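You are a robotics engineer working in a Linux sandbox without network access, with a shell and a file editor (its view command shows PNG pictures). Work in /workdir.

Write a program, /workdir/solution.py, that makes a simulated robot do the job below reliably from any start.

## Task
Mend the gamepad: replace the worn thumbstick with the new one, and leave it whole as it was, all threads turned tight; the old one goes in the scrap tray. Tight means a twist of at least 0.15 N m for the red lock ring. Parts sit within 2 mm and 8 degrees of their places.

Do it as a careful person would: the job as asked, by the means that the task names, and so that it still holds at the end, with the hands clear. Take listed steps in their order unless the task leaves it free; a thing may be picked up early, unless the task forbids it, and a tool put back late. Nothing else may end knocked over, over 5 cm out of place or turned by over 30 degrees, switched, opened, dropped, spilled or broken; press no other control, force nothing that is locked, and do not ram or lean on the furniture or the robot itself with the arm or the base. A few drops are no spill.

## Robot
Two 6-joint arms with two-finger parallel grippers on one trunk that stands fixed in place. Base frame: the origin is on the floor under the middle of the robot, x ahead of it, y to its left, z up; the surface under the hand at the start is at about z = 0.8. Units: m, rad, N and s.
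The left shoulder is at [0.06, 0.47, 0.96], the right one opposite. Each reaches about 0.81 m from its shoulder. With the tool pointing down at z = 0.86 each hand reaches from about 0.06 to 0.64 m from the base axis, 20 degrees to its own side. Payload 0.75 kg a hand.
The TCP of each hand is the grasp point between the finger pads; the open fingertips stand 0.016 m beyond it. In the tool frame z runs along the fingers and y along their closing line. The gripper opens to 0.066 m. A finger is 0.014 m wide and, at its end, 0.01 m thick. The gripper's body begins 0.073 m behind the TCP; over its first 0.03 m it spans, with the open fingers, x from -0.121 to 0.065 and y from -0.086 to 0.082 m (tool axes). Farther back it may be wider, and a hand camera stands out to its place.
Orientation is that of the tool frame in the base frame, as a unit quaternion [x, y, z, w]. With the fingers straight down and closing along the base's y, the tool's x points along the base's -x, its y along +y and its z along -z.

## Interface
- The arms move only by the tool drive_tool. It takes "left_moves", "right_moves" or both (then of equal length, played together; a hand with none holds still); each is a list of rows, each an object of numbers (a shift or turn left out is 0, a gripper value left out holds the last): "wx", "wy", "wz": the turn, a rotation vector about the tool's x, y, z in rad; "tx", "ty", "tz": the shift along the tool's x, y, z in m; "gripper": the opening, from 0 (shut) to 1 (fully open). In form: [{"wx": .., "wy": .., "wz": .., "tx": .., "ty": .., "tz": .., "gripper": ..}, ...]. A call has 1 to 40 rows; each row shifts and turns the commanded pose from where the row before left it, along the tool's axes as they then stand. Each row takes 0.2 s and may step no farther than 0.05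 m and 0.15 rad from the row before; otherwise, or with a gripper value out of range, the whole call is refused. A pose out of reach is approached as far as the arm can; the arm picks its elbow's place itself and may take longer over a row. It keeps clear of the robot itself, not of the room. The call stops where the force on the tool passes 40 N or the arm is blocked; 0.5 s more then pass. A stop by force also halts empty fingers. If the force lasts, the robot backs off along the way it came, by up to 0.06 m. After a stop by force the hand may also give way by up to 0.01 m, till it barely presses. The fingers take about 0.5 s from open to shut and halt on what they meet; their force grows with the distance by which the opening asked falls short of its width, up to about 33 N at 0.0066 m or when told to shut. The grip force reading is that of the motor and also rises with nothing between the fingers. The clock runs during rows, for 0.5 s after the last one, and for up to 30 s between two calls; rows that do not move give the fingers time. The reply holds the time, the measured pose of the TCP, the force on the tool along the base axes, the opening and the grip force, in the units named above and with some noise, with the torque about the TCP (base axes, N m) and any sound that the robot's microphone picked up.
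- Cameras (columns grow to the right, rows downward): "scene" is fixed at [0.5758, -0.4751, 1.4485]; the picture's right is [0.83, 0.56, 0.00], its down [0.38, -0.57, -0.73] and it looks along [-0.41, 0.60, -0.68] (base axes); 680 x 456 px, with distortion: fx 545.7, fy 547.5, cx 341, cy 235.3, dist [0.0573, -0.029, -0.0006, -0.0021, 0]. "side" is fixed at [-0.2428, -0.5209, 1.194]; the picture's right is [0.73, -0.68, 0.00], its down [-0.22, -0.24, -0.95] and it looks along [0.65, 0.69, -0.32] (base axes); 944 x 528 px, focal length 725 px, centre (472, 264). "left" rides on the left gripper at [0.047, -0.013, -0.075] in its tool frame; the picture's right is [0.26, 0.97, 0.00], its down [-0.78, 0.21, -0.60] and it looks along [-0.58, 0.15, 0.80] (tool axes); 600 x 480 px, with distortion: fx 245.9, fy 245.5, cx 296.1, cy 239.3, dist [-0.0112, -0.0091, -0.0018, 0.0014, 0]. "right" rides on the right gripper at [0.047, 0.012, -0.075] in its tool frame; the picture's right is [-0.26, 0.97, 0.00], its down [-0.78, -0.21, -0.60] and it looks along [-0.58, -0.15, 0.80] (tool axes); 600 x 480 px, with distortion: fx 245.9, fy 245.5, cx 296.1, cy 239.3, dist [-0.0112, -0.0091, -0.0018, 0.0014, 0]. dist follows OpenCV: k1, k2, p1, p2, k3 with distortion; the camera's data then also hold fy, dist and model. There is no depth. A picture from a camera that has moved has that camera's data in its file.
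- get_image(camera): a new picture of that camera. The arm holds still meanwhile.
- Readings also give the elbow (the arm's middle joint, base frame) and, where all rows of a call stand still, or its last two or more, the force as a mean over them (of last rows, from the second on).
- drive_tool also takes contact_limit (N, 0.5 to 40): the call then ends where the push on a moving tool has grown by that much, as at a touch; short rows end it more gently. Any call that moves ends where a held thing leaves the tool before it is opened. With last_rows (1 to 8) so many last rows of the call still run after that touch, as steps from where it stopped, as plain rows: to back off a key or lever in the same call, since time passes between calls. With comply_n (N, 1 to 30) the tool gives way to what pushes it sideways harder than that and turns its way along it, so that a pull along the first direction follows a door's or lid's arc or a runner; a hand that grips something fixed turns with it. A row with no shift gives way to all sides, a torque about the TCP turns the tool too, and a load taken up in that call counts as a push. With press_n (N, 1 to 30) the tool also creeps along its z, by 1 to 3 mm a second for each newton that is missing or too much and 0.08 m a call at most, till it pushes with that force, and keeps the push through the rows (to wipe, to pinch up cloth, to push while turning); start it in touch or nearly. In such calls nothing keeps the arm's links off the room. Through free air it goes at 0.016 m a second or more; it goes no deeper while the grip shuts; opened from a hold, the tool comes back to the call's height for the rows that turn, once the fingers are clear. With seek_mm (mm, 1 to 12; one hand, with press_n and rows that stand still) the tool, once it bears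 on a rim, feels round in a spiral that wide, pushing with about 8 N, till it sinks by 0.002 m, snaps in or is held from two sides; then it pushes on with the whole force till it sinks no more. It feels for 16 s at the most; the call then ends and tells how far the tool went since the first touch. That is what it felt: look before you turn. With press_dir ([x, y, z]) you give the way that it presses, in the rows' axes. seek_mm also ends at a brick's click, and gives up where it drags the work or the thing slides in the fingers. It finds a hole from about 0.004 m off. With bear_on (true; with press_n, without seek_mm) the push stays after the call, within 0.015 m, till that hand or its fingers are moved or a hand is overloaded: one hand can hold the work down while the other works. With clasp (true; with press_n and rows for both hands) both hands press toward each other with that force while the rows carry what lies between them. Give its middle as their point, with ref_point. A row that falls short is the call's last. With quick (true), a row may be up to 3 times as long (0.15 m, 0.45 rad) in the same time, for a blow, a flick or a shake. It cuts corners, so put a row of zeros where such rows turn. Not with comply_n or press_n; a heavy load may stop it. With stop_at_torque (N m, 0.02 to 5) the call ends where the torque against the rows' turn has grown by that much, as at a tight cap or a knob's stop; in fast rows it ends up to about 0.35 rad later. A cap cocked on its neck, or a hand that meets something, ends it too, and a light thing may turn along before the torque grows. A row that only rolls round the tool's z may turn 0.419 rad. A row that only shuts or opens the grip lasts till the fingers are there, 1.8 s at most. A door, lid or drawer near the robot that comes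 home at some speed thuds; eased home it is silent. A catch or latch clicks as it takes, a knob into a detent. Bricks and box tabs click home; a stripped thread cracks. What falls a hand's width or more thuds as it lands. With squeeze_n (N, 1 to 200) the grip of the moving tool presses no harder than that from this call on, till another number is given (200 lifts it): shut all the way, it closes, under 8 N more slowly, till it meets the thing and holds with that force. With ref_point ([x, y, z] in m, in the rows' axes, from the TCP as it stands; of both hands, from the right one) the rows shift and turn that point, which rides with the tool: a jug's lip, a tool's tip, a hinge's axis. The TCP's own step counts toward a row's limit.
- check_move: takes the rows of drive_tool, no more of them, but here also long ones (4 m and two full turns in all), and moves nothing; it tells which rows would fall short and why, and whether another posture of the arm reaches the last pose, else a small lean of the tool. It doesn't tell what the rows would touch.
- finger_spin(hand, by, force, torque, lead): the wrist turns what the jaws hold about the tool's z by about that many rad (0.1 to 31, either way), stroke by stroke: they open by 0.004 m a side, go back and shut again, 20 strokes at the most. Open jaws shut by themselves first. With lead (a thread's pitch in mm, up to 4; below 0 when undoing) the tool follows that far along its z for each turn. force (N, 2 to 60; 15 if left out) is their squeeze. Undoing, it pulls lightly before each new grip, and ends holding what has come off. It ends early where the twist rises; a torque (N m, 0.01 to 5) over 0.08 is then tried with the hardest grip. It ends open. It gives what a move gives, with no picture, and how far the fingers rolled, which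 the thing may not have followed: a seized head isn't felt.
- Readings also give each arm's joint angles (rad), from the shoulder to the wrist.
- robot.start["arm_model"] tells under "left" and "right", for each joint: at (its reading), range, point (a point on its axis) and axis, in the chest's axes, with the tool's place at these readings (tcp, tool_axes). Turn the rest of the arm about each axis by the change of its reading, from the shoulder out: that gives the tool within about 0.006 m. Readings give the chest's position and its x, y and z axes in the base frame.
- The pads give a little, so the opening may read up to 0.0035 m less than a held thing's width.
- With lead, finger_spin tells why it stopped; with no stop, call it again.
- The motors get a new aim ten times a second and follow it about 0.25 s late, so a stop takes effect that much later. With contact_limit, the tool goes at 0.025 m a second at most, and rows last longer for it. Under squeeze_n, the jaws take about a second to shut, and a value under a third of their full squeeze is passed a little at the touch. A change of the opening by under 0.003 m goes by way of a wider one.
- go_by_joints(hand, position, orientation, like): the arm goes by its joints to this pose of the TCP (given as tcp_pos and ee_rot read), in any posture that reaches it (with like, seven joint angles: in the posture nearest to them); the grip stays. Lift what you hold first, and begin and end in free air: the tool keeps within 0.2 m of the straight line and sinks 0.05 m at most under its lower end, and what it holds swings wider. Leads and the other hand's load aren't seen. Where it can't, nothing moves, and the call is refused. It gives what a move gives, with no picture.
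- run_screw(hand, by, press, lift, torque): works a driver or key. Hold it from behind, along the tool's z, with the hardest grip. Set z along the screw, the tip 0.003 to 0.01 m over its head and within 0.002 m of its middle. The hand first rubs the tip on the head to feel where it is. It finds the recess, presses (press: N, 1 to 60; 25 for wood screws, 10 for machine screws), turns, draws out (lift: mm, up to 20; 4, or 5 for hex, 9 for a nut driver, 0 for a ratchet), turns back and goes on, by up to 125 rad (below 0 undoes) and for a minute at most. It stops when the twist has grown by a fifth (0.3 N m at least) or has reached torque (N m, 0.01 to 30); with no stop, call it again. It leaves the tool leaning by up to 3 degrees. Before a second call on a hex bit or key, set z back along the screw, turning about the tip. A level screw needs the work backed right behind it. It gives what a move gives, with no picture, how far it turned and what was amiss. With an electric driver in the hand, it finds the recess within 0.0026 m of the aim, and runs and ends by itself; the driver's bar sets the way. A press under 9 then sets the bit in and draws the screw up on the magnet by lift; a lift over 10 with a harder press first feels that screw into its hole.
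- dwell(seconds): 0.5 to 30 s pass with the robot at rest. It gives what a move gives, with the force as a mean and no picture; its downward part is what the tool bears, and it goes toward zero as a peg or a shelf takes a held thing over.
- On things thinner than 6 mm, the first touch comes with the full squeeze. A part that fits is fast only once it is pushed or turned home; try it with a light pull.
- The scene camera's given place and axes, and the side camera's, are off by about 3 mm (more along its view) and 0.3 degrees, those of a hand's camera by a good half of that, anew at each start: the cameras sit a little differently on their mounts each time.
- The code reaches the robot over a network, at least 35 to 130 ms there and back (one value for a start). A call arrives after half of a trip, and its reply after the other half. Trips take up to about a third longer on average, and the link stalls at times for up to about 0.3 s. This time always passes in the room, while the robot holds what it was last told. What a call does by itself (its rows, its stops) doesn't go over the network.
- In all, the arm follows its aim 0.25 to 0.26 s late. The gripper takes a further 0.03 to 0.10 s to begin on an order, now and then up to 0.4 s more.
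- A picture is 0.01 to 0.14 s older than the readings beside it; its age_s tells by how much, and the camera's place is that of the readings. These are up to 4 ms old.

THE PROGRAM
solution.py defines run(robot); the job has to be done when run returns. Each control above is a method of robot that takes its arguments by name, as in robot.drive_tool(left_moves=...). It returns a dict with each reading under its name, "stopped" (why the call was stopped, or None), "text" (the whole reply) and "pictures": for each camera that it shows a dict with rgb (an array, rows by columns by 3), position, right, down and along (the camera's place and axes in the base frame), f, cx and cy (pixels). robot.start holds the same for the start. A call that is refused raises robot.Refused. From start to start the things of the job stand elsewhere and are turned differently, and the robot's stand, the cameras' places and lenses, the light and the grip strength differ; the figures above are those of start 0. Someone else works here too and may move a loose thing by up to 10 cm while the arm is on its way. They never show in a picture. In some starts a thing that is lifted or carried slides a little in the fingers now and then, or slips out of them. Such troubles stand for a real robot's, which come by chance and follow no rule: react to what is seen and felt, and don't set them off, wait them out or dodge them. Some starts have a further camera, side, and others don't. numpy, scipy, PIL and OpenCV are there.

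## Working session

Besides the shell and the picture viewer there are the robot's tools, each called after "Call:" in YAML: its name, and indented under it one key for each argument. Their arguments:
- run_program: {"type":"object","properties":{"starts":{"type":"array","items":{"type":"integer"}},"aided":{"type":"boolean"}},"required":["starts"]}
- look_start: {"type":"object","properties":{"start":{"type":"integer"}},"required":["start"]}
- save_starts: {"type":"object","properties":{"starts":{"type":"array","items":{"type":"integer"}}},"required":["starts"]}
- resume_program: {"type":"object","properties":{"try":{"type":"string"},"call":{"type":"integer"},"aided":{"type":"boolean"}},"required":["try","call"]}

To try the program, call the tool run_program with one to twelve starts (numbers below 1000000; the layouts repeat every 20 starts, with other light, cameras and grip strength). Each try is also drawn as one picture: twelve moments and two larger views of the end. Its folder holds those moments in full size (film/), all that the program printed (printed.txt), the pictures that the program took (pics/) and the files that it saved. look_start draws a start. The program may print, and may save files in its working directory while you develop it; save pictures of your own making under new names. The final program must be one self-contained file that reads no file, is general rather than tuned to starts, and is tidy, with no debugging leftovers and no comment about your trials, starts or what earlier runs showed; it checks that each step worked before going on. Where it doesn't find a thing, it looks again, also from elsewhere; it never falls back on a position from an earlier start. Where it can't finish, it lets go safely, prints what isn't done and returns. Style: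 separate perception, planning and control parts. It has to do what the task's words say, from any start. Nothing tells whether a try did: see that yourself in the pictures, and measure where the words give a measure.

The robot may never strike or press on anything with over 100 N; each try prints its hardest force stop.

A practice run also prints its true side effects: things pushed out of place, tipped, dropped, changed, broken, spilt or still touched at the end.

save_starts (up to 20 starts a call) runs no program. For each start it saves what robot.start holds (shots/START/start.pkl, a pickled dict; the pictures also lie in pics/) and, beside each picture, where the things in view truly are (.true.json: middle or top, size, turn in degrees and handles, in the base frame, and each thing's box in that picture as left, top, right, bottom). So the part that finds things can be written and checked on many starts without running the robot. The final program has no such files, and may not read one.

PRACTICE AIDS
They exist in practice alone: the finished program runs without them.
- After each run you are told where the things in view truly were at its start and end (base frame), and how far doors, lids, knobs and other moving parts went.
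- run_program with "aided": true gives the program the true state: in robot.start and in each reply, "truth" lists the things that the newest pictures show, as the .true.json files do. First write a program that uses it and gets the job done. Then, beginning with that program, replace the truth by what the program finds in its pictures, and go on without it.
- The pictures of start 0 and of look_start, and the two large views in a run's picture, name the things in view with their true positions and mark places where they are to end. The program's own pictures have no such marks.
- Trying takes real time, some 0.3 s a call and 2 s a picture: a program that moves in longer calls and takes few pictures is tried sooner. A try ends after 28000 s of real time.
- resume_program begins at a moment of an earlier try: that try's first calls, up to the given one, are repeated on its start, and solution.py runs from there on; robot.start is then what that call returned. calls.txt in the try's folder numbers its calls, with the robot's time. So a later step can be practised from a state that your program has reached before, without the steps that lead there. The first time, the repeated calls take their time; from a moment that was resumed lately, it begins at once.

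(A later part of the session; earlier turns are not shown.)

Call:
run_program:
  starts: [202,207,208,209,212,213,214,215,216,217,218,219]
  aided: true

```text
start 202: the program ran to its end; ended at 787 s after 565 calls; force stops 0; side effects: none; picture: runs/042_start202/film.png
truly, at the start (base frame, m): new thumbstick middle [0.326, -0.065, 0.81], turned 124.0 degrees; red lock ring middle [0.313, 0.121, 0.835], turned -90.0 degrees; black oval cover middle [0.313, 0.095, 0.837], turned -90.0 degrees; worn thumbstick middle [0.313, 0.121, 0.836], turned -90.0 degrees; pad scrap top [0.282, -0.153, 0.804], turned -90.0 degrees; white gamepad middle [0.317, 0.095, 0.826], turned -90.0 degrees; white trackball middle [0.346, 0.311, 0.818], turned -64.0 degrees; blue parts tray middle [0.346, 0.311, 0.808], turned -64.0 degrees; spare part block middle [0.275, -0.057, 0.806], turned -90.0 degrees; repair card middle [0.396, -0.115, 0.85], turned -92.0 degrees; kitchen scale tare button middle [0.514, 0.335, 0.819], slid to -0.0 (shut 0.0, open 0.002); scrap tray middle [0.282, -0.153, 0.811], turned -90.0 degrees; grey resin ball cup middle [0.62, 0.22, 0.806], turned -90.0 degrees; cell tester key middle [0.638, 0.092, 0.818], slid to -0.0 (shut 0.0, open 0.002); sprung contact middle [0.669, 0.145, 0.824], slid to -0.0 (shut 0.0, open 0.005); kitchen scale middle [0.6, 0.39, 0.809], turned -90.0 degrees
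truly, at the end (base frame, m): new thumbstick middle [0.312, 0.122, 0.836], turned -91.0 degrees; red lock ring middle [0.312, 0.122, 0.835], turned -84.0 degrees; black oval cover middle [0.312, 0.096, 0.837], turned -90.0 degrees; worn thumbstick middle [0.269, -0.14, 0.814], turned 117.0 degrees; pad scrap top [0.282, -0.153, 0.804], turned -90.0 degrees; white trackball middle [0.346, 0.311, 0.818], turned -64.0 degrees; blue parts tray middle [0.346, 0.311, 0.808], turned -64.0 degrees; scrap tray middle [0.282, -0.153, 0.811], turned -90.0 degrees; kitchen scale tare button middle [0.514, 0.335, 0.819], slid to -0.0 (shut 0.0, open 0.002); white gamepad middle [0.316, 0.096, 0.826], turned -89.0 degrees; repair card middle [0.396, -0.115, 0.85], turned -92.0 degrees; spare part block middle [0.275, -0.057, 0.806], turned -90.0 degrees; kitchen scale middle [0.6, 0.39, 0.809], turned -90.0 degrees; gamepad back shell middle [0.525, 0.637, 0.821], turned -90.0 degrees
truly, parts that move: kitchen scale tare button slides from 0 (shut) to 2 (open) mm: -0 at the start, -0 to -0 on the way, -0 at the end; cell tester key slides from 0 (shut) to 2 (open) mm: -0 at the start, -0 to -0 on the way, -0 at the end; sprung contact slides from 0 (shut) to 5 (open) mm: -0 at the start, -0 to -0 on the way, -0 at the end; top drawer slides from 0 (shut) to 315 (open) mm: 0 at the start, 0 to 0 on the way, 0 at the end
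plug in new stick: no hand can take the new thumbstick to its place
The gamepad is mended.
calls 565 pics 92 real 1440 cpu 70 sim 786.8

start 207: the program ran to its end; ended at 1124 s after 496 calls; force stops 0; side effects: none; picture: runs/042_start207/film.png
truly, at the start (base frame, m): new thumbstick middle [0.233, 0.085, 0.82], turned 49.0 degrees; red lock ring middle [0.313, 0.171, 0.835], turned -90.0 degrees; black oval cover middle [0.313, 0.145, 0.837], turned -90.0 degrees; worn thumbstick middle [0.313, 0.171, 0.836], turned -90.0 degrees; pad scrap top [0.282, -0.103, 0.804], turned -90.0 degrees; spare part block middle [0.275, -0.007, 0.806], turned -90.0 degrees; repair card middle [0.387, -0.072, 0.85], turned -90.0 degrees; scrap tray middle [0.282, -0.103, 0.811], turned -90.0 degrees; white gamepad middle [0.317, 0.145, 0.826], turned -90.0 degrees; white trackball middle [0.43, 0.261, 0.818], turned -87.0 degrees; blue parts tray middle [0.43, 0.261, 0.808], turned -87.0 degrees; steel parts dish middle [0.55, -0.08, 0.821], turned -90.0 degrees; kitchen scale tare button middle [0.514, 0.385, 0.819], slid to -0.0 (shut 0.0, open 0.002); grey resin ball cup middle [0.62, 0.27, 0.806], turned -90.0 degrees; white battery cell middle [0.629, 0.05, 0.807], turned -90.0 degrees; cell tester key middle [0.638, 0.142, 0.818], slid to -0.0 (shut 0.0, open 0.002)
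truly, at the end (base frame, m): new thumbstick middle [0.152, 0.052, 0.058], turned 13.0 degrees; red lock ring middle [0.314, 0.294, 0.804], turned 146.0 degrees; black oval cover middle [0.449, 0.144, 0.806], turned -90.0 degrees; worn thumbstick middle [0.281, -0.087, 0.814], turned 85.0 degrees; pad scrap top [0.282, -0.102, 0.804], turned -90.0 degrees; white trackball middle [0.43, 0.261, 0.818], turned -87.0 degrees; blue parts tray middle [0.43, 0.261, 0.808], turned -87.0 degrees; white gamepad middle [0.316, 0.146, 0.826], turned -90.0 degrees; scrap tray middle [0.282, -0.102, 0.811], turned -90.0 degrees; repair card middle [0.387, -0.072, 0.85], turned -90.0 degrees; kitchen scale middle [0.6, 0.44, 0.809], turned -90.0 degrees
truly, parts that move: kitchen scale tare button slides from 0 (shut) to 2 (open) mm: -0 at the start, -0 to -0 on the way, -0 at the end; cell tester key slides from 0 (shut) to 2 (open) mm: -0 at the start, -0 to -0 on the way, -0 at the end; sprung contact slides from 0 (shut) to 5 (open) mm: -0 at the start, -0 to -0 on the way, -0 at the end; top drawer slides from 0 (shut) to 315 (open) mm: 0 at the start, 0 to 0 on the way, 0 at the end
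plug in new stick: the new thumbstick is not seen where it was
plug in new stick: the new thumbstick was not found
plug in new stick: the new thumbstick was not found
plug in new stick: the new thumbstick was not found
plug in new stick: the new thumbstick was not found
plug in new stick: the new thumbstick was not found
plug in new stick: the new thumbstick was not found
plug in new stick: the new thumbstick was not found
plug in new stick: the new thumbstick was not found
Not done: plug in new stick, screw ring tight, press cover on.
calls 496 pics 135 real 2098 cpu 296 sim 1124.4

start 208: the program ran to its end; ended at 726 s after 546 calls; force stops 0; side effects: none; picture: runs/042_start208/film.png
truly, at the start (base frame, m): new thumbstick middle [0.255, -0.1, 0.825], turned -80.0 degrees; red lock ring middle [0.313, 0.071, 0.835], turned -90.0 degrees; black oval cover middle [0.313, 0.045, 0.837], turned -90.0 degrees; worn thumbstick middle [0.313, 0.071, 0.836], turned -90.0 degrees; pad scrap top [0.282, -0.203, 0.804], turned -90.0 degrees; repair card middle [0.404, -0.16, 0.85], turned -90.0 degrees; scrap tray middle [0.282, -0.203, 0.811], turned -90.0 degrees; spare part block middle [0.255, -0.1, 0.806], turned -80.0 degrees; white gamepad middle [0.317, 0.045, 0.826], turned -90.0 degrees; white trackball middle [0.361, 0.188, 0.818], turned -103.0 degrees; blue parts tray middle [0.361, 0.188, 0.808], turned -103.0 degrees; steel parts dish middle [0.55, -0.18, 0.821], turned -90.0 degrees; kitchen scale tare button middle [0.514, 0.285, 0.819], slid to -0.0 (shut 0.0, open 0.002); white battery cell middle [0.629, -0.05, 0.807], turned -90.0 degrees; purple battery cell middle [0.659, -0.05, 0.807], turned -90.0 degrees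; cell tester key middle [0.638, 0.042, 0.818], slid to -0.0 (shut 0.0, open 0.002)
truly, at the end (base frame, m): new thumbstick middle [0.313, 0.072, 0.836], turned -90.0 degrees; red lock ring middle [0.313, 0.072, 0.835], turned 118.0 degrees; black oval cover middle [0.313, 0.046, 0.837], turned -91.0 degrees; worn thumbstick middle [0.271, -0.192, 0.814], turned 135.0 degrees; pad scrap top [0.282, -0.202, 0.804], turned -90.0 degrees; scrap tray middle [0.282, -0.202, 0.811], turned -90.0 degrees; white trackball middle [0.361, 0.188, 0.818], turned -103.0 degrees; blue parts tray middle [0.361, 0.188, 0.808], turned -103.0 degrees; repair card middle [0.404, -0.16, 0.85], turned -90.0 degrees; kitchen scale tare button middle [0.514, 0.285, 0.819], slid to -0.0 (shut 0.0, open 0.002); spare part block middle [0.254, -0.101, 0.806], turned -77.0 degrees; gamepad back shell middle [0.525, 0.587, 0.821], turned -90.0 degrees; left rear paddle middle [0.525, 0.627, 0.83], slid to -0.0 (shut 0.0, open 0.001); white gamepad middle [0.317, 0.045, 0.826], turned -91.0 degrees; kitchen scale middle [0.6, 0.34, 0.809], turned -90.0 degrees; steel parts dish middle [0.55, -0.18, 0.821], turned -90.0 degrees
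truly, parts that move: kitchen scale tare button slides from 0 (shut) to 2 (open) mm: -0 at the start, -0 to -0 on the way, -0 at the end; cell tester key slides from 0 (shut) to 2 (open) mm: -0 at the start, -0 to -0 on the way, -0 at the end; left rear paddle slides from 0 (shut) to 1 (open) mm: -0 at the start, -0 to -0 on the way, -0 at the end; sprung contact slides from 0 (shut) to 5 (open) mm: -0 at the start, -0 to -0 on the way, -0 at the end
The gamepad is mended.
calls 546 pics 84 real 1433 cpu 78 sim 726.0

start 209: the program ran to its end; ended at 773 s after 591 calls; force stops 0; side effects: none; picture: runs/042_start209/film.png
truly, at the start (base frame, m): new thumbstick middle [0.384, 0.223, 0.82], turned 54.0 degrees; red lock ring middle [0.363, 0.121, 0.835], turned -90.0 degrees; black oval cover middle [0.363, 0.095, 0.837], turned -90.0 degrees; worn thumbstick middle [0.363, 0.121, 0.836], turned -90.0 degrees; pad scrap top [0.332, -0.153, 0.804], turned -90.0 degrees; spare part block middle [0.325, -0.057, 0.806], turned -90.0 degrees; repair card middle [0.445, -0.109, 0.85], turned -86.0 degrees; scrap tray middle [0.332, -0.153, 0.811], turned -90.0 degrees; white gamepad middle [0.367, 0.095, 0.826], turned -90.0 degrees; white trackball middle [0.362, 0.292, 0.818], turned -102.0 degrees; blue parts tray middle [0.362, 0.292, 0.808], turned -102.0 degrees; steel parts dish middle [0.6, -0.13, 0.821], turned -90.0 degrees; white battery cell middle [0.679, 0.0, 0.807], turned -90.0 degrees; kitchen scale tare button middle [0.564, 0.335, 0.819], slid to -0.0 (shut 0.0, open 0.002); cell tester key middle [0.688, 0.092, 0.818], slid to -0.0 (shut 0.0, open 0.002); purple battery cell middle [0.709, 0.0, 0.807], turned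 -90.0 degrees
truly, at the end (base frame, m): new thumbstick middle [0.362, 0.122, 0.836], turned -90.0 degrees; red lock ring middle [0.362, 0.122, 0.835], turned 148.0 degrees; black oval cover middle [0.362, 0.096, 0.837], turned -90.0 degrees; worn thumbstick middle [0.325, -0.14, 0.814], turned 122.0 degrees; pad scrap top [0.332, -0.153, 0.804], turned -90.0 degrees; white trackball middle [0.362, 0.292, 0.818], turned -102.0 degrees; blue parts tray middle [0.362, 0.292, 0.808], turned -102.0 degrees; scrap tray middle [0.332, -0.153, 0.811], turned -90.0 degrees; kitchen scale tare button middle [0.564, 0.335, 0.819], slid to -0.0 (shut 0.0, open 0.002); white gamepad middle [0.366, 0.096, 0.826], turned -90.0 degrees; repair card middle [0.445, -0.109, 0.85], turned -86.0 degrees; spare part block middle [0.325, -0.057, 0.806], turned -90.0 degrees
truly, parts that move: kitchen scale tare button slides from 0 (shut) to 2 (open) mm: -0 at the start, -0 to -0 on the way, -0 at the end; cell tester key slides from 0 (shut) to 2 (open) mm: -0 at the start, -0 to -0 on the way, -0 at the end; sprung contact slides from 0 (shut) to 5 (open) mm: -0 at the start, -0 to -0 on the way, -0 at the end; curing time dial turns from 0 (shut) to 180 (open) degrees: 0 at the start, 0 to 0 on the way, 0 at the end
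The gamepad is mended.
calls 591 pics 90 real 1458 cpu 63 sim 773.4

start 212: the program ran to its end; ended at 731 s after 554 calls; force stops 0; side effects: none; picture: runs/042_start212/film.png
truly, at the start (base frame, m): new thumbstick middle [0.215, -0.159, 0.82], turned 134.0 degrees; red lock ring middle [0.313, 0.071, 0.835], turned -90.0 degrees; black oval cover middle [0.313, 0.045, 0.837], turned -90.0 degrees; worn thumbstick middle [0.313, 0.071, 0.836], turned -90.0 degrees; pad scrap top [0.282, -0.203, 0.804], turned -90.0 degrees; white gamepad middle [0.317, 0.045, 0.826], turned -90.0 degrees; white trackball middle [0.401, 0.234, 0.818], turned -105.0 degrees; blue parts tray middle [0.401, 0.234, 0.808], turned -105.0 degrees; spare part block middle [0.275, -0.107, 0.806], turned -90.0 degrees; scrap tray middle [0.282, -0.203, 0.811], turned -90.0 degrees; repair card middle [0.411, -0.175, 0.85], turned -90.0 degrees; kitchen scale tare button middle [0.514, 0.285, 0.819], slid to -0.0 (shut 0.0, open 0.002); grey resin ball cup middle [0.62, 0.17, 0.806], turned -90.0 degrees; cell tester key middle [0.638, 0.042, 0.818], slid to -0.0 (shut 0.0, open 0.002); sprung contact middle [0.669, 0.095, 0.824], slid to -0.0 (shut 0.0, open 0.005); cell tester middle [0.66, 0.07, 0.814], turned -90.0 degrees
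truly, at the end (base frame, m): new thumbstick middle [0.312, 0.072, 0.836], turned 89.0 degrees; red lock ring middle [0.312, 0.072, 0.835], turned 143.0 degrees; black oval cover middle [0.312, 0.046, 0.837], turned -90.0 degrees; worn thumbstick middle [0.282, -0.19, 0.814], turned 79.0 degrees; pad scrap top [0.282, -0.203, 0.804], turned -90.0 degrees; white trackball middle [0.401, 0.234, 0.818], turned -105.0 degrees; scrap tray middle [0.282, -0.203, 0.811], turned -90.0 degrees; blue parts tray middle [0.401, 0.234, 0.808], turned -105.0 degrees; repair card middle [0.411, -0.175, 0.85], turned -90.0 degrees; kitchen scale tare button middle [0.514, 0.285, 0.819], slid to -0.0 (shut 0.0, open 0.002); spare part block middle [0.275, -0.107, 0.806], turned -90.0 degrees; gamepad back shell middle [0.525, 0.587, 0.821], turned -90.0 degrees; white gamepad middle [0.316, 0.046, 0.826], turned -90.0 degrees; left rear paddle middle [0.525, 0.627, 0.83], slid to -0.0 (shut 0.0, open 0.001); kitchen scale middle [0.6, 0.34, 0.809], turned -90.0 degrees
truly, parts that move: kitchen scale tare button slides from 0 (shut) to 2 (open) mm: -0 at the start, -0 to -0 on the way, -0 at the end; cell tester key slides from 0 (shut) to 2 (open) mm: -0 at the start, -0 to -0 on the way, -0 at the end; sprung contact slides from 0 (shut) to 5 (open) mm: -0 at the start, -0 to -0 on the way, -0 at the end; left rear paddle slides from 0 (shut) to 1 (open) mm: -0 at the start, -0 to -0 on the way, -0 at the end
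The gamepad is mended.
calls 554 pics 86 real 1375 cpu 76 sim 730.8

start 213: the program ran to its end; ended at 799 s after 609 calls; force stops 0; side effects: none; picture: runs/042_start213/film.png
truly, at the start (base frame, m): new thumbstick middle [0.376, 0.123, 0.82], turned 174.0 degrees; red lock ring middle [0.313, 0.021, 0.835], turned -90.0 degrees; black oval cover middle [0.313, -0.005, 0.837], turned -90.0 degrees; worn thumbstick middle [0.313, 0.021, 0.836], turned -90.0 degrees; pad scrap top [0.282, -0.253, 0.804], turned -90.0 degrees; white trackball middle [0.44, 0.081, 0.818], turned -87.0 degrees; white gamepad middle [0.317, -0.005, 0.826], turned -90.0 degrees; blue parts tray middle [0.44, 0.081, 0.808], turned -87.0 degrees; repair card middle [0.399, -0.228, 0.85], turned -84.0 degrees; spare part block middle [0.275, -0.157, 0.806], turned -90.0 degrees; scrap tray middle [0.282, -0.253, 0.811], turned -90.0 degrees; kitchen scale tare button middle [0.514, 0.235, 0.819], slid to -0.0 (shut 0.0, open 0.002); steel parts dish middle [0.55, -0.23, 0.821], turned -90.0 degrees; grey resin ball cup middle [0.62, 0.12, 0.806], turned -90.0 degrees; kitchen scale middle [0.6, 0.29, 0.809], turned -90.0 degrees; cell tester key middle [0.638, -0.008, 0.818], slid to -0.0 (shut 0.0, open 0.002)
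truly, at the end (base frame, m): new thumbstick middle [0.313, 0.022, 0.836], turned 88.0 degrees; red lock ring middle [0.313, 0.022, 0.835], turned 116.0 degrees; black oval cover middle [0.313, -0.004, 0.837], turned -91.0 degrees; worn thumbstick middle [0.281, -0.238, 0.814], turned 81.0 degrees; pad scrap top [0.283, -0.252, 0.804], turned -90.0 degrees; scrap tray middle [0.283, -0.252, 0.811], turned -90.0 degrees; repair card middle [0.399, -0.228, 0.85], turned -84.0 degrees; spare part block middle [0.275, -0.157, 0.806], turned -90.0 degrees; right rear paddle middle [0.525, 0.497, 0.83], slid to -0.0 (shut 0.0, open 0.001); gamepad back shell middle [0.525, 0.537, 0.821], turned -90.0 degrees; kitchen scale tare button middle [0.514, 0.235, 0.819], slid to -0.0 (shut 0.0, open 0.002); left rear paddle middle [0.525, 0.577, 0.83], slid to -0.0 (shut 0.0, open 0.001); steel parts dish middle [0.55, -0.23, 0.821], turned -90.0 degrees; white trackball middle [0.44, 0.081, 0.818], turned -87.0 degrees; kitchen scale middle [0.6, 0.29, 0.809], turned -90.0 degrees
truly, parts that move: kitchen scale tare button slides from 0 (shut) to 2 (open) mm: -0 at the start, -0 to -0 on the way, -0 at the end; cell tester key slides from 0 (shut) to 2 (open) mm: -0 at the start, -0 to -0 on the way, -0 at the end; right rear paddle slides from 0 (shut) to 1 (open) mm: -0 at the start, -0 to -0 on the way, -0 at the end; left rear paddle slides from 0 (shut) to 1 (open) mm: -0 at the start, -0 to -0 on the way, -0 at the end; sprung contact slides from 0 (shut) to 5 (open) mm: -0 at the start, -0 to -0 on the way, -0 at the end
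The gamepad is mended.
calls 609 pics 90 real 1446 cpu 75 sim 799.5

start 214: the program ran to its end; ended at 796 s after 599 calls; force stops 0; side effects: none; picture: runs/042_start214/film.png
truly, at the start (base frame, m): new thumbstick middle [0.267, 0.079, 0.82], turned 32.0 degrees; red lock ring middle [0.363, 0.221, 0.835], turned -90.0 degrees; black oval cover middle [0.363, 0.195, 0.837], turned -90.0 degrees; worn thumbstick middle [0.363, 0.221, 0.836], turned -90.0 degrees; pad scrap top [0.332, -0.053, 0.804], turned -90.0 degrees; scrap tray middle [0.332, -0.053, 0.811], turned -90.0 degrees; white trackball middle [0.383, 0.401, 0.818], turned -115.0 degrees; spare part block middle [0.325, 0.043, 0.806], turned -90.0 degrees; blue parts tray middle [0.383, 0.401, 0.808], turned -115.0 degrees; repair card middle [0.452, -0.012, 0.85], turned -91.0 degrees; white gamepad middle [0.367, 0.195, 0.826], turned -90.0 degrees; kitchen scale tare button middle [0.564, 0.435, 0.819], slid to -0.0 (shut 0.0, open 0.002); steel parts dish middle [0.6, -0.03, 0.821], turned -90.0 degrees; kitchen scale middle [0.65, 0.49, 0.809], turned -90.0 degrees; grey resin ball cup middle [0.67, 0.32, 0.806], turned -90.0 degrees
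truly, at the end (base frame, m): new thumbstick middle [0.363, 0.222, 0.836], turned 89.0 degrees; red lock ring middle [0.363, 0.222, 0.835], turned 88.0 degrees; black oval cover middle [0.363, 0.196, 0.837], turned -91.0 degrees; worn thumbstick middle [0.332, -0.052, 0.824], turned -62.0 degrees; pad scrap top [0.332, -0.054, 0.804], turned -90.0 degrees; white trackball middle [0.383, 0.401, 0.818], turned -115.0 degrees; blue parts tray middle [0.383, 0.401, 0.808], turned -115.0 degrees; white gamepad middle [0.367, 0.196, 0.826], turned -91.0 degrees; kitchen scale tare button middle [0.564, 0.435, 0.819], slid to -0.0 (shut 0.0, open 0.002); spare part block middle [0.325, 0.043, 0.806], turned -90.0 degrees; scrap tray middle [0.332, -0.054, 0.811], turned -90.0 degrees
truly, parts that move: kitchen scale tare button slides from 0 (shut) to 2 (open) mm: -0 at the start, -0 to -0 on the way, -0 at the end; cell tester key slides from 0 (shut) to 2 (open) mm: -0 at the start, -0 to -0 on the way, -0 at the end; sprung contact slides from 0 (shut) to 5 (open) mm: -0 at the start, -0 to -0 on the way, -0 at the end; top drawer slides from 0 (shut) to 315 (open) mm: 0 at the start, 0 to 0 on the way, 0 at the end; second drawer slides from 0 (shut) to 315 (open) mm: 0 at the start, 0 to 0 on the way, 0 at the end
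The gamepad is mended.
calls 599 pics 94 real 1432 cpu 72 sim 795.8

start 215: the program ran to its end; ended at 711 s after 535 calls; force stops 0; side effects: none; picture: runs/042_start215/film.png
truly, at the start (base frame, m): new thumbstick middle [0.424, 0.042, 0.82], turned 56.0 degrees; red lock ring middle [0.313, 0.121, 0.835], turned -90.0 degrees; black oval cover middle [0.313, 0.095, 0.837], turned -90.0 degrees; worn thumbstick middle [0.313, 0.121, 0.836], turned -90.0 degrees; pad scrap top [0.282, -0.153, 0.804], turned -90.0 degrees; white trackball middle [0.39, 0.24, 0.818], turned -108.0 degrees; spare part block middle [0.275, -0.057, 0.806], turned -90.0 degrees; blue parts tray middle [0.39, 0.24, 0.808], turned -108.0 degrees; repair card middle [0.402, -0.125, 0.85], turned -91.0 degrees; white gamepad middle [0.317, 0.095, 0.826], turned -90.0 degrees; scrap tray middle [0.282, -0.153, 0.811], turned -90.0 degrees; kitchen scale tare button middle [0.514, 0.335, 0.819], slid to -0.0 (shut 0.0, open 0.002); steel parts dish middle [0.55, -0.13, 0.821], turned -90.0 degrees; grey resin ball cup middle [0.62, 0.22, 0.806], turned -90.0 degrees; kitchen scale middle [0.6, 0.39, 0.809], turned -90.0 degrees; cell tester key middle [0.638, 0.092, 0.818], slid to -0.0 (shut 0.0, open 0.002)
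truly, at the end (base frame, m): new thumbstick middle [0.312, 0.122, 0.836], turned 90.0 degrees; red lock ring middle [0.312, 0.122, 0.835], turned 75.0 degrees; black oval cover middle [0.312, 0.096, 0.837], turned -89.0 degrees; worn thumbstick middle [0.268, -0.139, 0.814], turned 131.0 degrees; pad scrap top [0.283, -0.152, 0.804], turned -90.0 degrees; white trackball middle [0.39, 0.24, 0.818], turned -108.0 degrees; blue parts tray middle [0.39, 0.24, 0.808], turned -108.0 degrees; scrap tray middle [0.283, -0.152, 0.811], turned -90.0 degrees; kitchen scale tare button middle [0.514, 0.335, 0.819], slid to -0.0 (shut 0.0, open 0.002); white gamepad middle [0.316, 0.096, 0.826], turned -89.0 degrees; repair card middle [0.402, -0.125, 0.85], turned -91.0 degrees; kitchen scale middle [0.6, 0.39, 0.809], turned -90.0 degrees; spare part block middle [0.275, -0.057, 0.806], turned -90.0 degrees; gamepad back shell middle [0.525, 0.637, 0.821], turned -90.0 degrees
truly, parts that move: kitchen scale tare button slides from 0 (shut) to 2 (open) mm: -0 at the start, -0 to -0 on the way, -0 at the end; cell tester key slides from 0 (shut) to 2 (open) mm: -0 at the start, -0 to -0 on the way, -0 at the end; sprung contact slides from 0 (shut) to 5 (open) mm: -0 at the start, -0 to -0 on the way, -0 at the end
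screw ring tight: the lock ring is not seen where it was
The gamepad is mended.
calls 535 pics 90 real 1369 cpu 64 sim 711.4

start 216: the program ran to its end; ended at 815 s after 634 calls; force stops 0; side effects: none; picture: runs/042_start216/film.png
truly, at the start (base frame, m): new thumbstick middle [0.361, -0.042, 0.81], turned -23.0 degrees; red lock ring middle [0.413, 0.171, 0.835], turned -90.0 degrees; black oval cover middle [0.413, 0.145, 0.837], turned -90.0 degrees; worn thumbstick middle [0.413, 0.171, 0.836], turned -90.0 degrees; pad scrap top [0.382, -0.105, 0.804], turned -89.0 degrees; scrap tray middle [0.382, -0.105, 0.811], turned -89.0 degrees; spare part block middle [0.391, -0.003, 0.806], turned -111.0 degrees; repair card middle [0.499, -0.065, 0.85], turned -89.0 degrees; white gamepad middle [0.417, 0.145, 0.826], turned -90.0 degrees; steel parts dish middle [0.65, -0.08, 0.821], turned -90.0 degrees; white trackball middle [0.541, 0.245, 0.818], turned -119.0 degrees; blue parts tray middle [0.541, 0.245, 0.808], turned -119.0 degrees
truly, at the end (base frame, m): new thumbstick middle [0.412, 0.172, 0.836], turned 89.0 degrees; red lock ring middle [0.412, 0.172, 0.835], turned -166.0 degrees; black oval cover middle [0.412, 0.146, 0.837], turned -89.0 degrees; worn thumbstick middle [0.383, -0.106, 0.824], turned -92.0 degrees; pad scrap top [0.383, -0.107, 0.804], turned -89.0 degrees; white gamepad middle [0.416, 0.146, 0.826], turned -89.0 degrees; scrap tray middle [0.383, -0.107, 0.811], turned -89.0 degrees; white trackball middle [0.541, 0.245, 0.818], turned -119.0 degrees; blue parts tray middle [0.541, 0.245, 0.808], turned -119.0 degrees; kitchen scale tare button middle [0.614, 0.385, 0.819], slid to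 -0.0 (shut 0.0, open 0.002)
truly, parts that move: kitchen scale tare button slides from 0 (shut) to 2 (open) mm: -0 at the start, -0 to -0 on the way, -0 at the end; cell tester key slides from 0 (shut) to 2 (open) mm: -0 at the start, -0 to -0 on the way, -0 at the end; sprung contact slides from 0 (shut) to 5 (open) mm: -0 at the start, -0 to -0 on the way, -0 at the end
plug in new stick: no hand can take the new thumbstick to its place
press cover on: the cover is not seen where it was
The gamepad is mended.
calls 634 pics 102 real 1453 cpu 65 sim 814.9

start 217: the program ran to its end; ended at 765 s after 590 calls; force stops 0; side effects: none; picture: runs/042_start217/film.png
truly, at the start (base frame, m): new thumbstick middle [0.415, -0.063, 0.82], turned 47.0 degrees; red lock ring middle [0.313, 0.021, 0.835], turned -90.0 degrees; black oval cover middle [0.313, -0.005, 0.837], turned -90.0 degrees; worn thumbstick middle [0.313, 0.021, 0.836], turned -90.0 degrees; pad scrap top [0.282, -0.253, 0.804], turned -90.0 degrees; repair card middle [0.404, -0.214, 0.85], turned -93.0 degrees; white gamepad middle [0.317, -0.005, 0.826], turned -90.0 degrees; scrap tray middle [0.282, -0.253, 0.811], turned -90.0 degrees; white trackball middle [0.353, 0.219, 0.818], turned -110.0 degrees; spare part block middle [0.275, -0.157, 0.806], turned -90.0 degrees; blue parts tray middle [0.353, 0.219, 0.808], turned -110.0 degrees; steel parts dish middle [0.55, -0.23, 0.821], turned -90.0 degrees; kitchen scale tare button middle [0.514, 0.235, 0.819], slid to -0.0 (shut 0.0, open 0.002); grey resin ball cup middle [0.62, 0.12, 0.806], turned -90.0 degrees; white battery cell middle [0.629, -0.1, 0.807], turned -90.0 degrees; cell tester key middle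 [0.638, -0.008, 0.818], slid to -0.0 (shut 0.0, open 0.002)
truly, at the end (base frame, m): new thumbstick middle [0.312, 0.023, 0.836], turned 89.0 degrees; red lock ring middle [0.312, 0.022, 0.835], turned -141.0 degrees; black oval cover middle [0.312, -0.004, 0.837], turned -90.0 degrees; worn thumbstick middle [0.281, -0.238, 0.814], turned 87.0 degrees; pad scrap top [0.283, -0.252, 0.804], turned -90.0 degrees; scrap tray middle [0.283, -0.252, 0.811], turned -90.0 degrees; white trackball middle [0.353, 0.219, 0.818], turned -110.0 degrees; blue parts tray middle [0.353, 0.219, 0.808], turned -110.0 degrees; repair card middle [0.404, -0.214, 0.85], turned -93.0 degrees; spare part block middle [0.275, -0.157, 0.806], turned -90.0 degrees; kitchen scale tare button middle [0.514, 0.235, 0.819], slid to -0.0 (shut 0.0, open 0.002); gamepad back shell middle [0.525, 0.537, 0.821], turned -90.0 degrees; left rear paddle middle [0.525, 0.577, 0.83], slid to -0.0 (shut 0.0, open 0.001); steel parts dish middle [0.55, -0.23, 0.821], turned -90.0 degrees
truly, parts that move: kitchen scale tare button slides from 0 (shut) to 2 (open) mm: -0 at the start, -0 to -0 on the way, -0 at the end; cell tester key slides from 0 (shut) to 2 (open) mm: -0 at the start, -0 to -0 on the way, -0 at the end; left rear paddle slides from 0 (shut) to 1 (open) mm: -0 at the start, -0 to -0 on the way, -0 at the end; sprung contact slides from 0 (shut) to 5 (open) mm: -0 at the start, -0 to -0 on the way, -0 at the end
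The gamepad is mended.
calls 590 pics 89 real 1448 cpu 74 sim 765.3

start 218: the program ran to its end; ended at 776 s after 577 calls; force stops 0; side effects: none; picture: runs/042_start218/film.png
truly, at the start (base frame, m): new thumbstick middle [0.284, -0.041, 0.82], turned -73.0 degrees; red lock ring middle [0.363, 0.071, 0.835], turned -90.0 degrees; black oval cover middle [0.363, 0.045, 0.837], turned -90.0 degrees; worn thumbstick middle [0.363, 0.071, 0.836], turned -90.0 degrees; pad scrap top [0.332, -0.203, 0.804], turned -90.0 degrees; white gamepad middle [0.367, 0.045, 0.826], turned -90.0 degrees; white trackball middle [0.457, 0.212, 0.818], turned -94.0 degrees; spare part block middle [0.325, -0.107, 0.806], turned -90.0 degrees; blue parts tray middle [0.457, 0.212, 0.808], turned -94.0 degrees; scrap tray middle [0.332, -0.203, 0.811], turned -90.0 degrees; repair card middle [0.445, -0.176, 0.85], turned -90.0 degrees; kitchen scale tare button middle [0.564, 0.285, 0.819], slid to -0.0 (shut 0.0, open 0.002); grey resin ball cup middle [0.67, 0.17, 0.806], turned -90.0 degrees; cell tester key middle [0.688, 0.042, 0.818], slid to -0.0 (shut 0.0, open 0.002); steel parts dish middle [0.6, -0.18, 0.821], turned -90.0 degrees; sprung contact middle [0.719, 0.095, 0.824], slid to -0.0 (shut 0.0, open 0.005)
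truly, at the end (base frame, m): new thumbstick middle [0.364, 0.071, 0.836], turned -95.0 degrees; red lock ring middle [0.364, 0.071, 0.835], turned 60.0 degrees; black oval cover middle [0.363, 0.045, 0.837], turned -93.0 degrees; worn thumbstick middle [0.331, -0.191, 0.814], turned 84.0 degrees; pad scrap top [0.332, -0.202, 0.804], turned -90.0 degrees; scrap tray middle [0.332, -0.202, 0.811], turned -90.0 degrees; white trackball middle [0.457, 0.212, 0.818], turned -94.0 degrees; repair card middle [0.445, -0.176, 0.85], turned -90.0 degrees; blue parts tray middle [0.457, 0.212, 0.808], turned -94.0 degrees; spare part block middle [0.325, -0.107, 0.806], turned -90.0 degrees; white gamepad middle [0.367, 0.044, 0.826], turned -93.0 degrees
truly, parts that move: kitchen scale tare button slides from 0 (shut) to 2 (open) mm: -0 at the start, -0 to -0 on the way, -0 at the end; cell tester key slides from 0 (shut) to 2 (open) mm: -0 at the start, -0 to -0 on the way, -0 at the end; sprung contact slides from 0 (shut) to 5 (open) mm: -0 at the start, -0 to -0 on the way, -0 at the end
The gamepad is mended.
calls 577 pics 89 real 1394 cpu 73 sim 775.9

start 219: the program ran to its end; ended at 1048 s after 860 calls; force stops 0; side effects: none; picture: runs/042_start219/film.png
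truly, at the start (base frame, m): new thumbstick middle [0.271, -0.006, 0.816], turned -167.0 degrees; red lock ring middle [0.313, 0.121, 0.835], turned -90.0 degrees; black oval cover middle [0.313, 0.095, 0.837], turned -90.0 degrees; worn thumbstick middle [0.313, 0.121, 0.836], turned -90.0 degrees; pad scrap top [0.282, -0.153, 0.804], turned -90.0 degrees; repair card middle [0.404, -0.127, 0.85], turned -93.0 degrees; spare part block middle [0.261, -0.048, 0.806], turned -95.0 degrees; scrap tray middle [0.282, -0.153, 0.811], turned -90.0 degrees; white gamepad middle [0.317, 0.095, 0.826], turned -90.0 degrees; steel parts dish middle [0.55, -0.13, 0.821], turned -90.0 degrees; white trackball middle [0.444, 0.209, 0.818], turned -96.0 degrees; blue parts tray middle [0.444, 0.209, 0.808], turned -96.0 degrees; white battery cell middle [0.629, 0.0, 0.807], turned -90.0 degrees; purple battery cell middle [0.659, 0.0, 0.807], turned -90.0 degrees; cell tester key middle [0.638, 0.092, 0.818], slid to -0.0 (shut 0.0, open 0.002); kitchen scale tare button middle [0.514, 0.335, 0.819], slid to -0.0 (shut 0.0, open 0.002)
truly, at the end (base frame, m): new thumbstick middle [0.312, 0.123, 0.836], turned 92.0 degrees; red lock ring middle [0.312, 0.122, 0.835], turned 146.0 degrees; black oval cover middle [0.312, 0.096, 0.837], turned -89.0 degrees; worn thumbstick middle [0.282, -0.155, 0.824], turned -92.0 degrees; pad scrap top [0.282, -0.153, 0.804], turned -90.0 degrees; scrap tray middle [0.282, -0.153, 0.811], turned -90.0 degrees; white trackball middle [0.444, 0.209, 0.818], turned -96.0 degrees; kitchen scale tare button middle [0.514, 0.335, 0.819], slid to -0.0 (shut 0.0, open 0.002); blue parts tray middle [0.444, 0.209, 0.808], turned -96.0 degrees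; white gamepad middle [0.316, 0.096, 0.826], turned -90.0 degrees; repair card middle [0.404, -0.127, 0.85], turned -93.0 degrees; spare part block middle [0.261, -0.049, 0.806], turned -96.0 degrees; kitchen scale middle [0.6, 0.39, 0.809], turned -90.0 degrees; gamepad back shell middle [0.525, 0.637, 0.821], turned -90.0 degrees
truly, parts that move: cell tester key slides from 0 (shut) to 2 (open) mm: -0 at the start, -0 to -0 on the way, -0 at the end; kitchen scale tare button slides from 0 (shut) to 2 (open) mm: -0 at the start, -0 to -0 on the way, -0 at the end; sprung contact slides from 0 (shut) to 5 (open) mm: -0 at the start, -0 to -0 on the way, -0 at the end; top drawer slides from 0 (shut) to 315 (open) mm: 0 at the start, 0 to 0 on the way, 0 at the end
plug in new stick: the new thumbstick is not seen where it was
plug in new stick: no hand can take the new thumbstick to its place
plug in new stick: the new thumbstick is not seen where it was
plug in new stick: something is in the way of the fingers at the new thumbstick
The gamepad is mended.
calls 860 pics 131 real 1914 cpu 92 sim 1047.5
```

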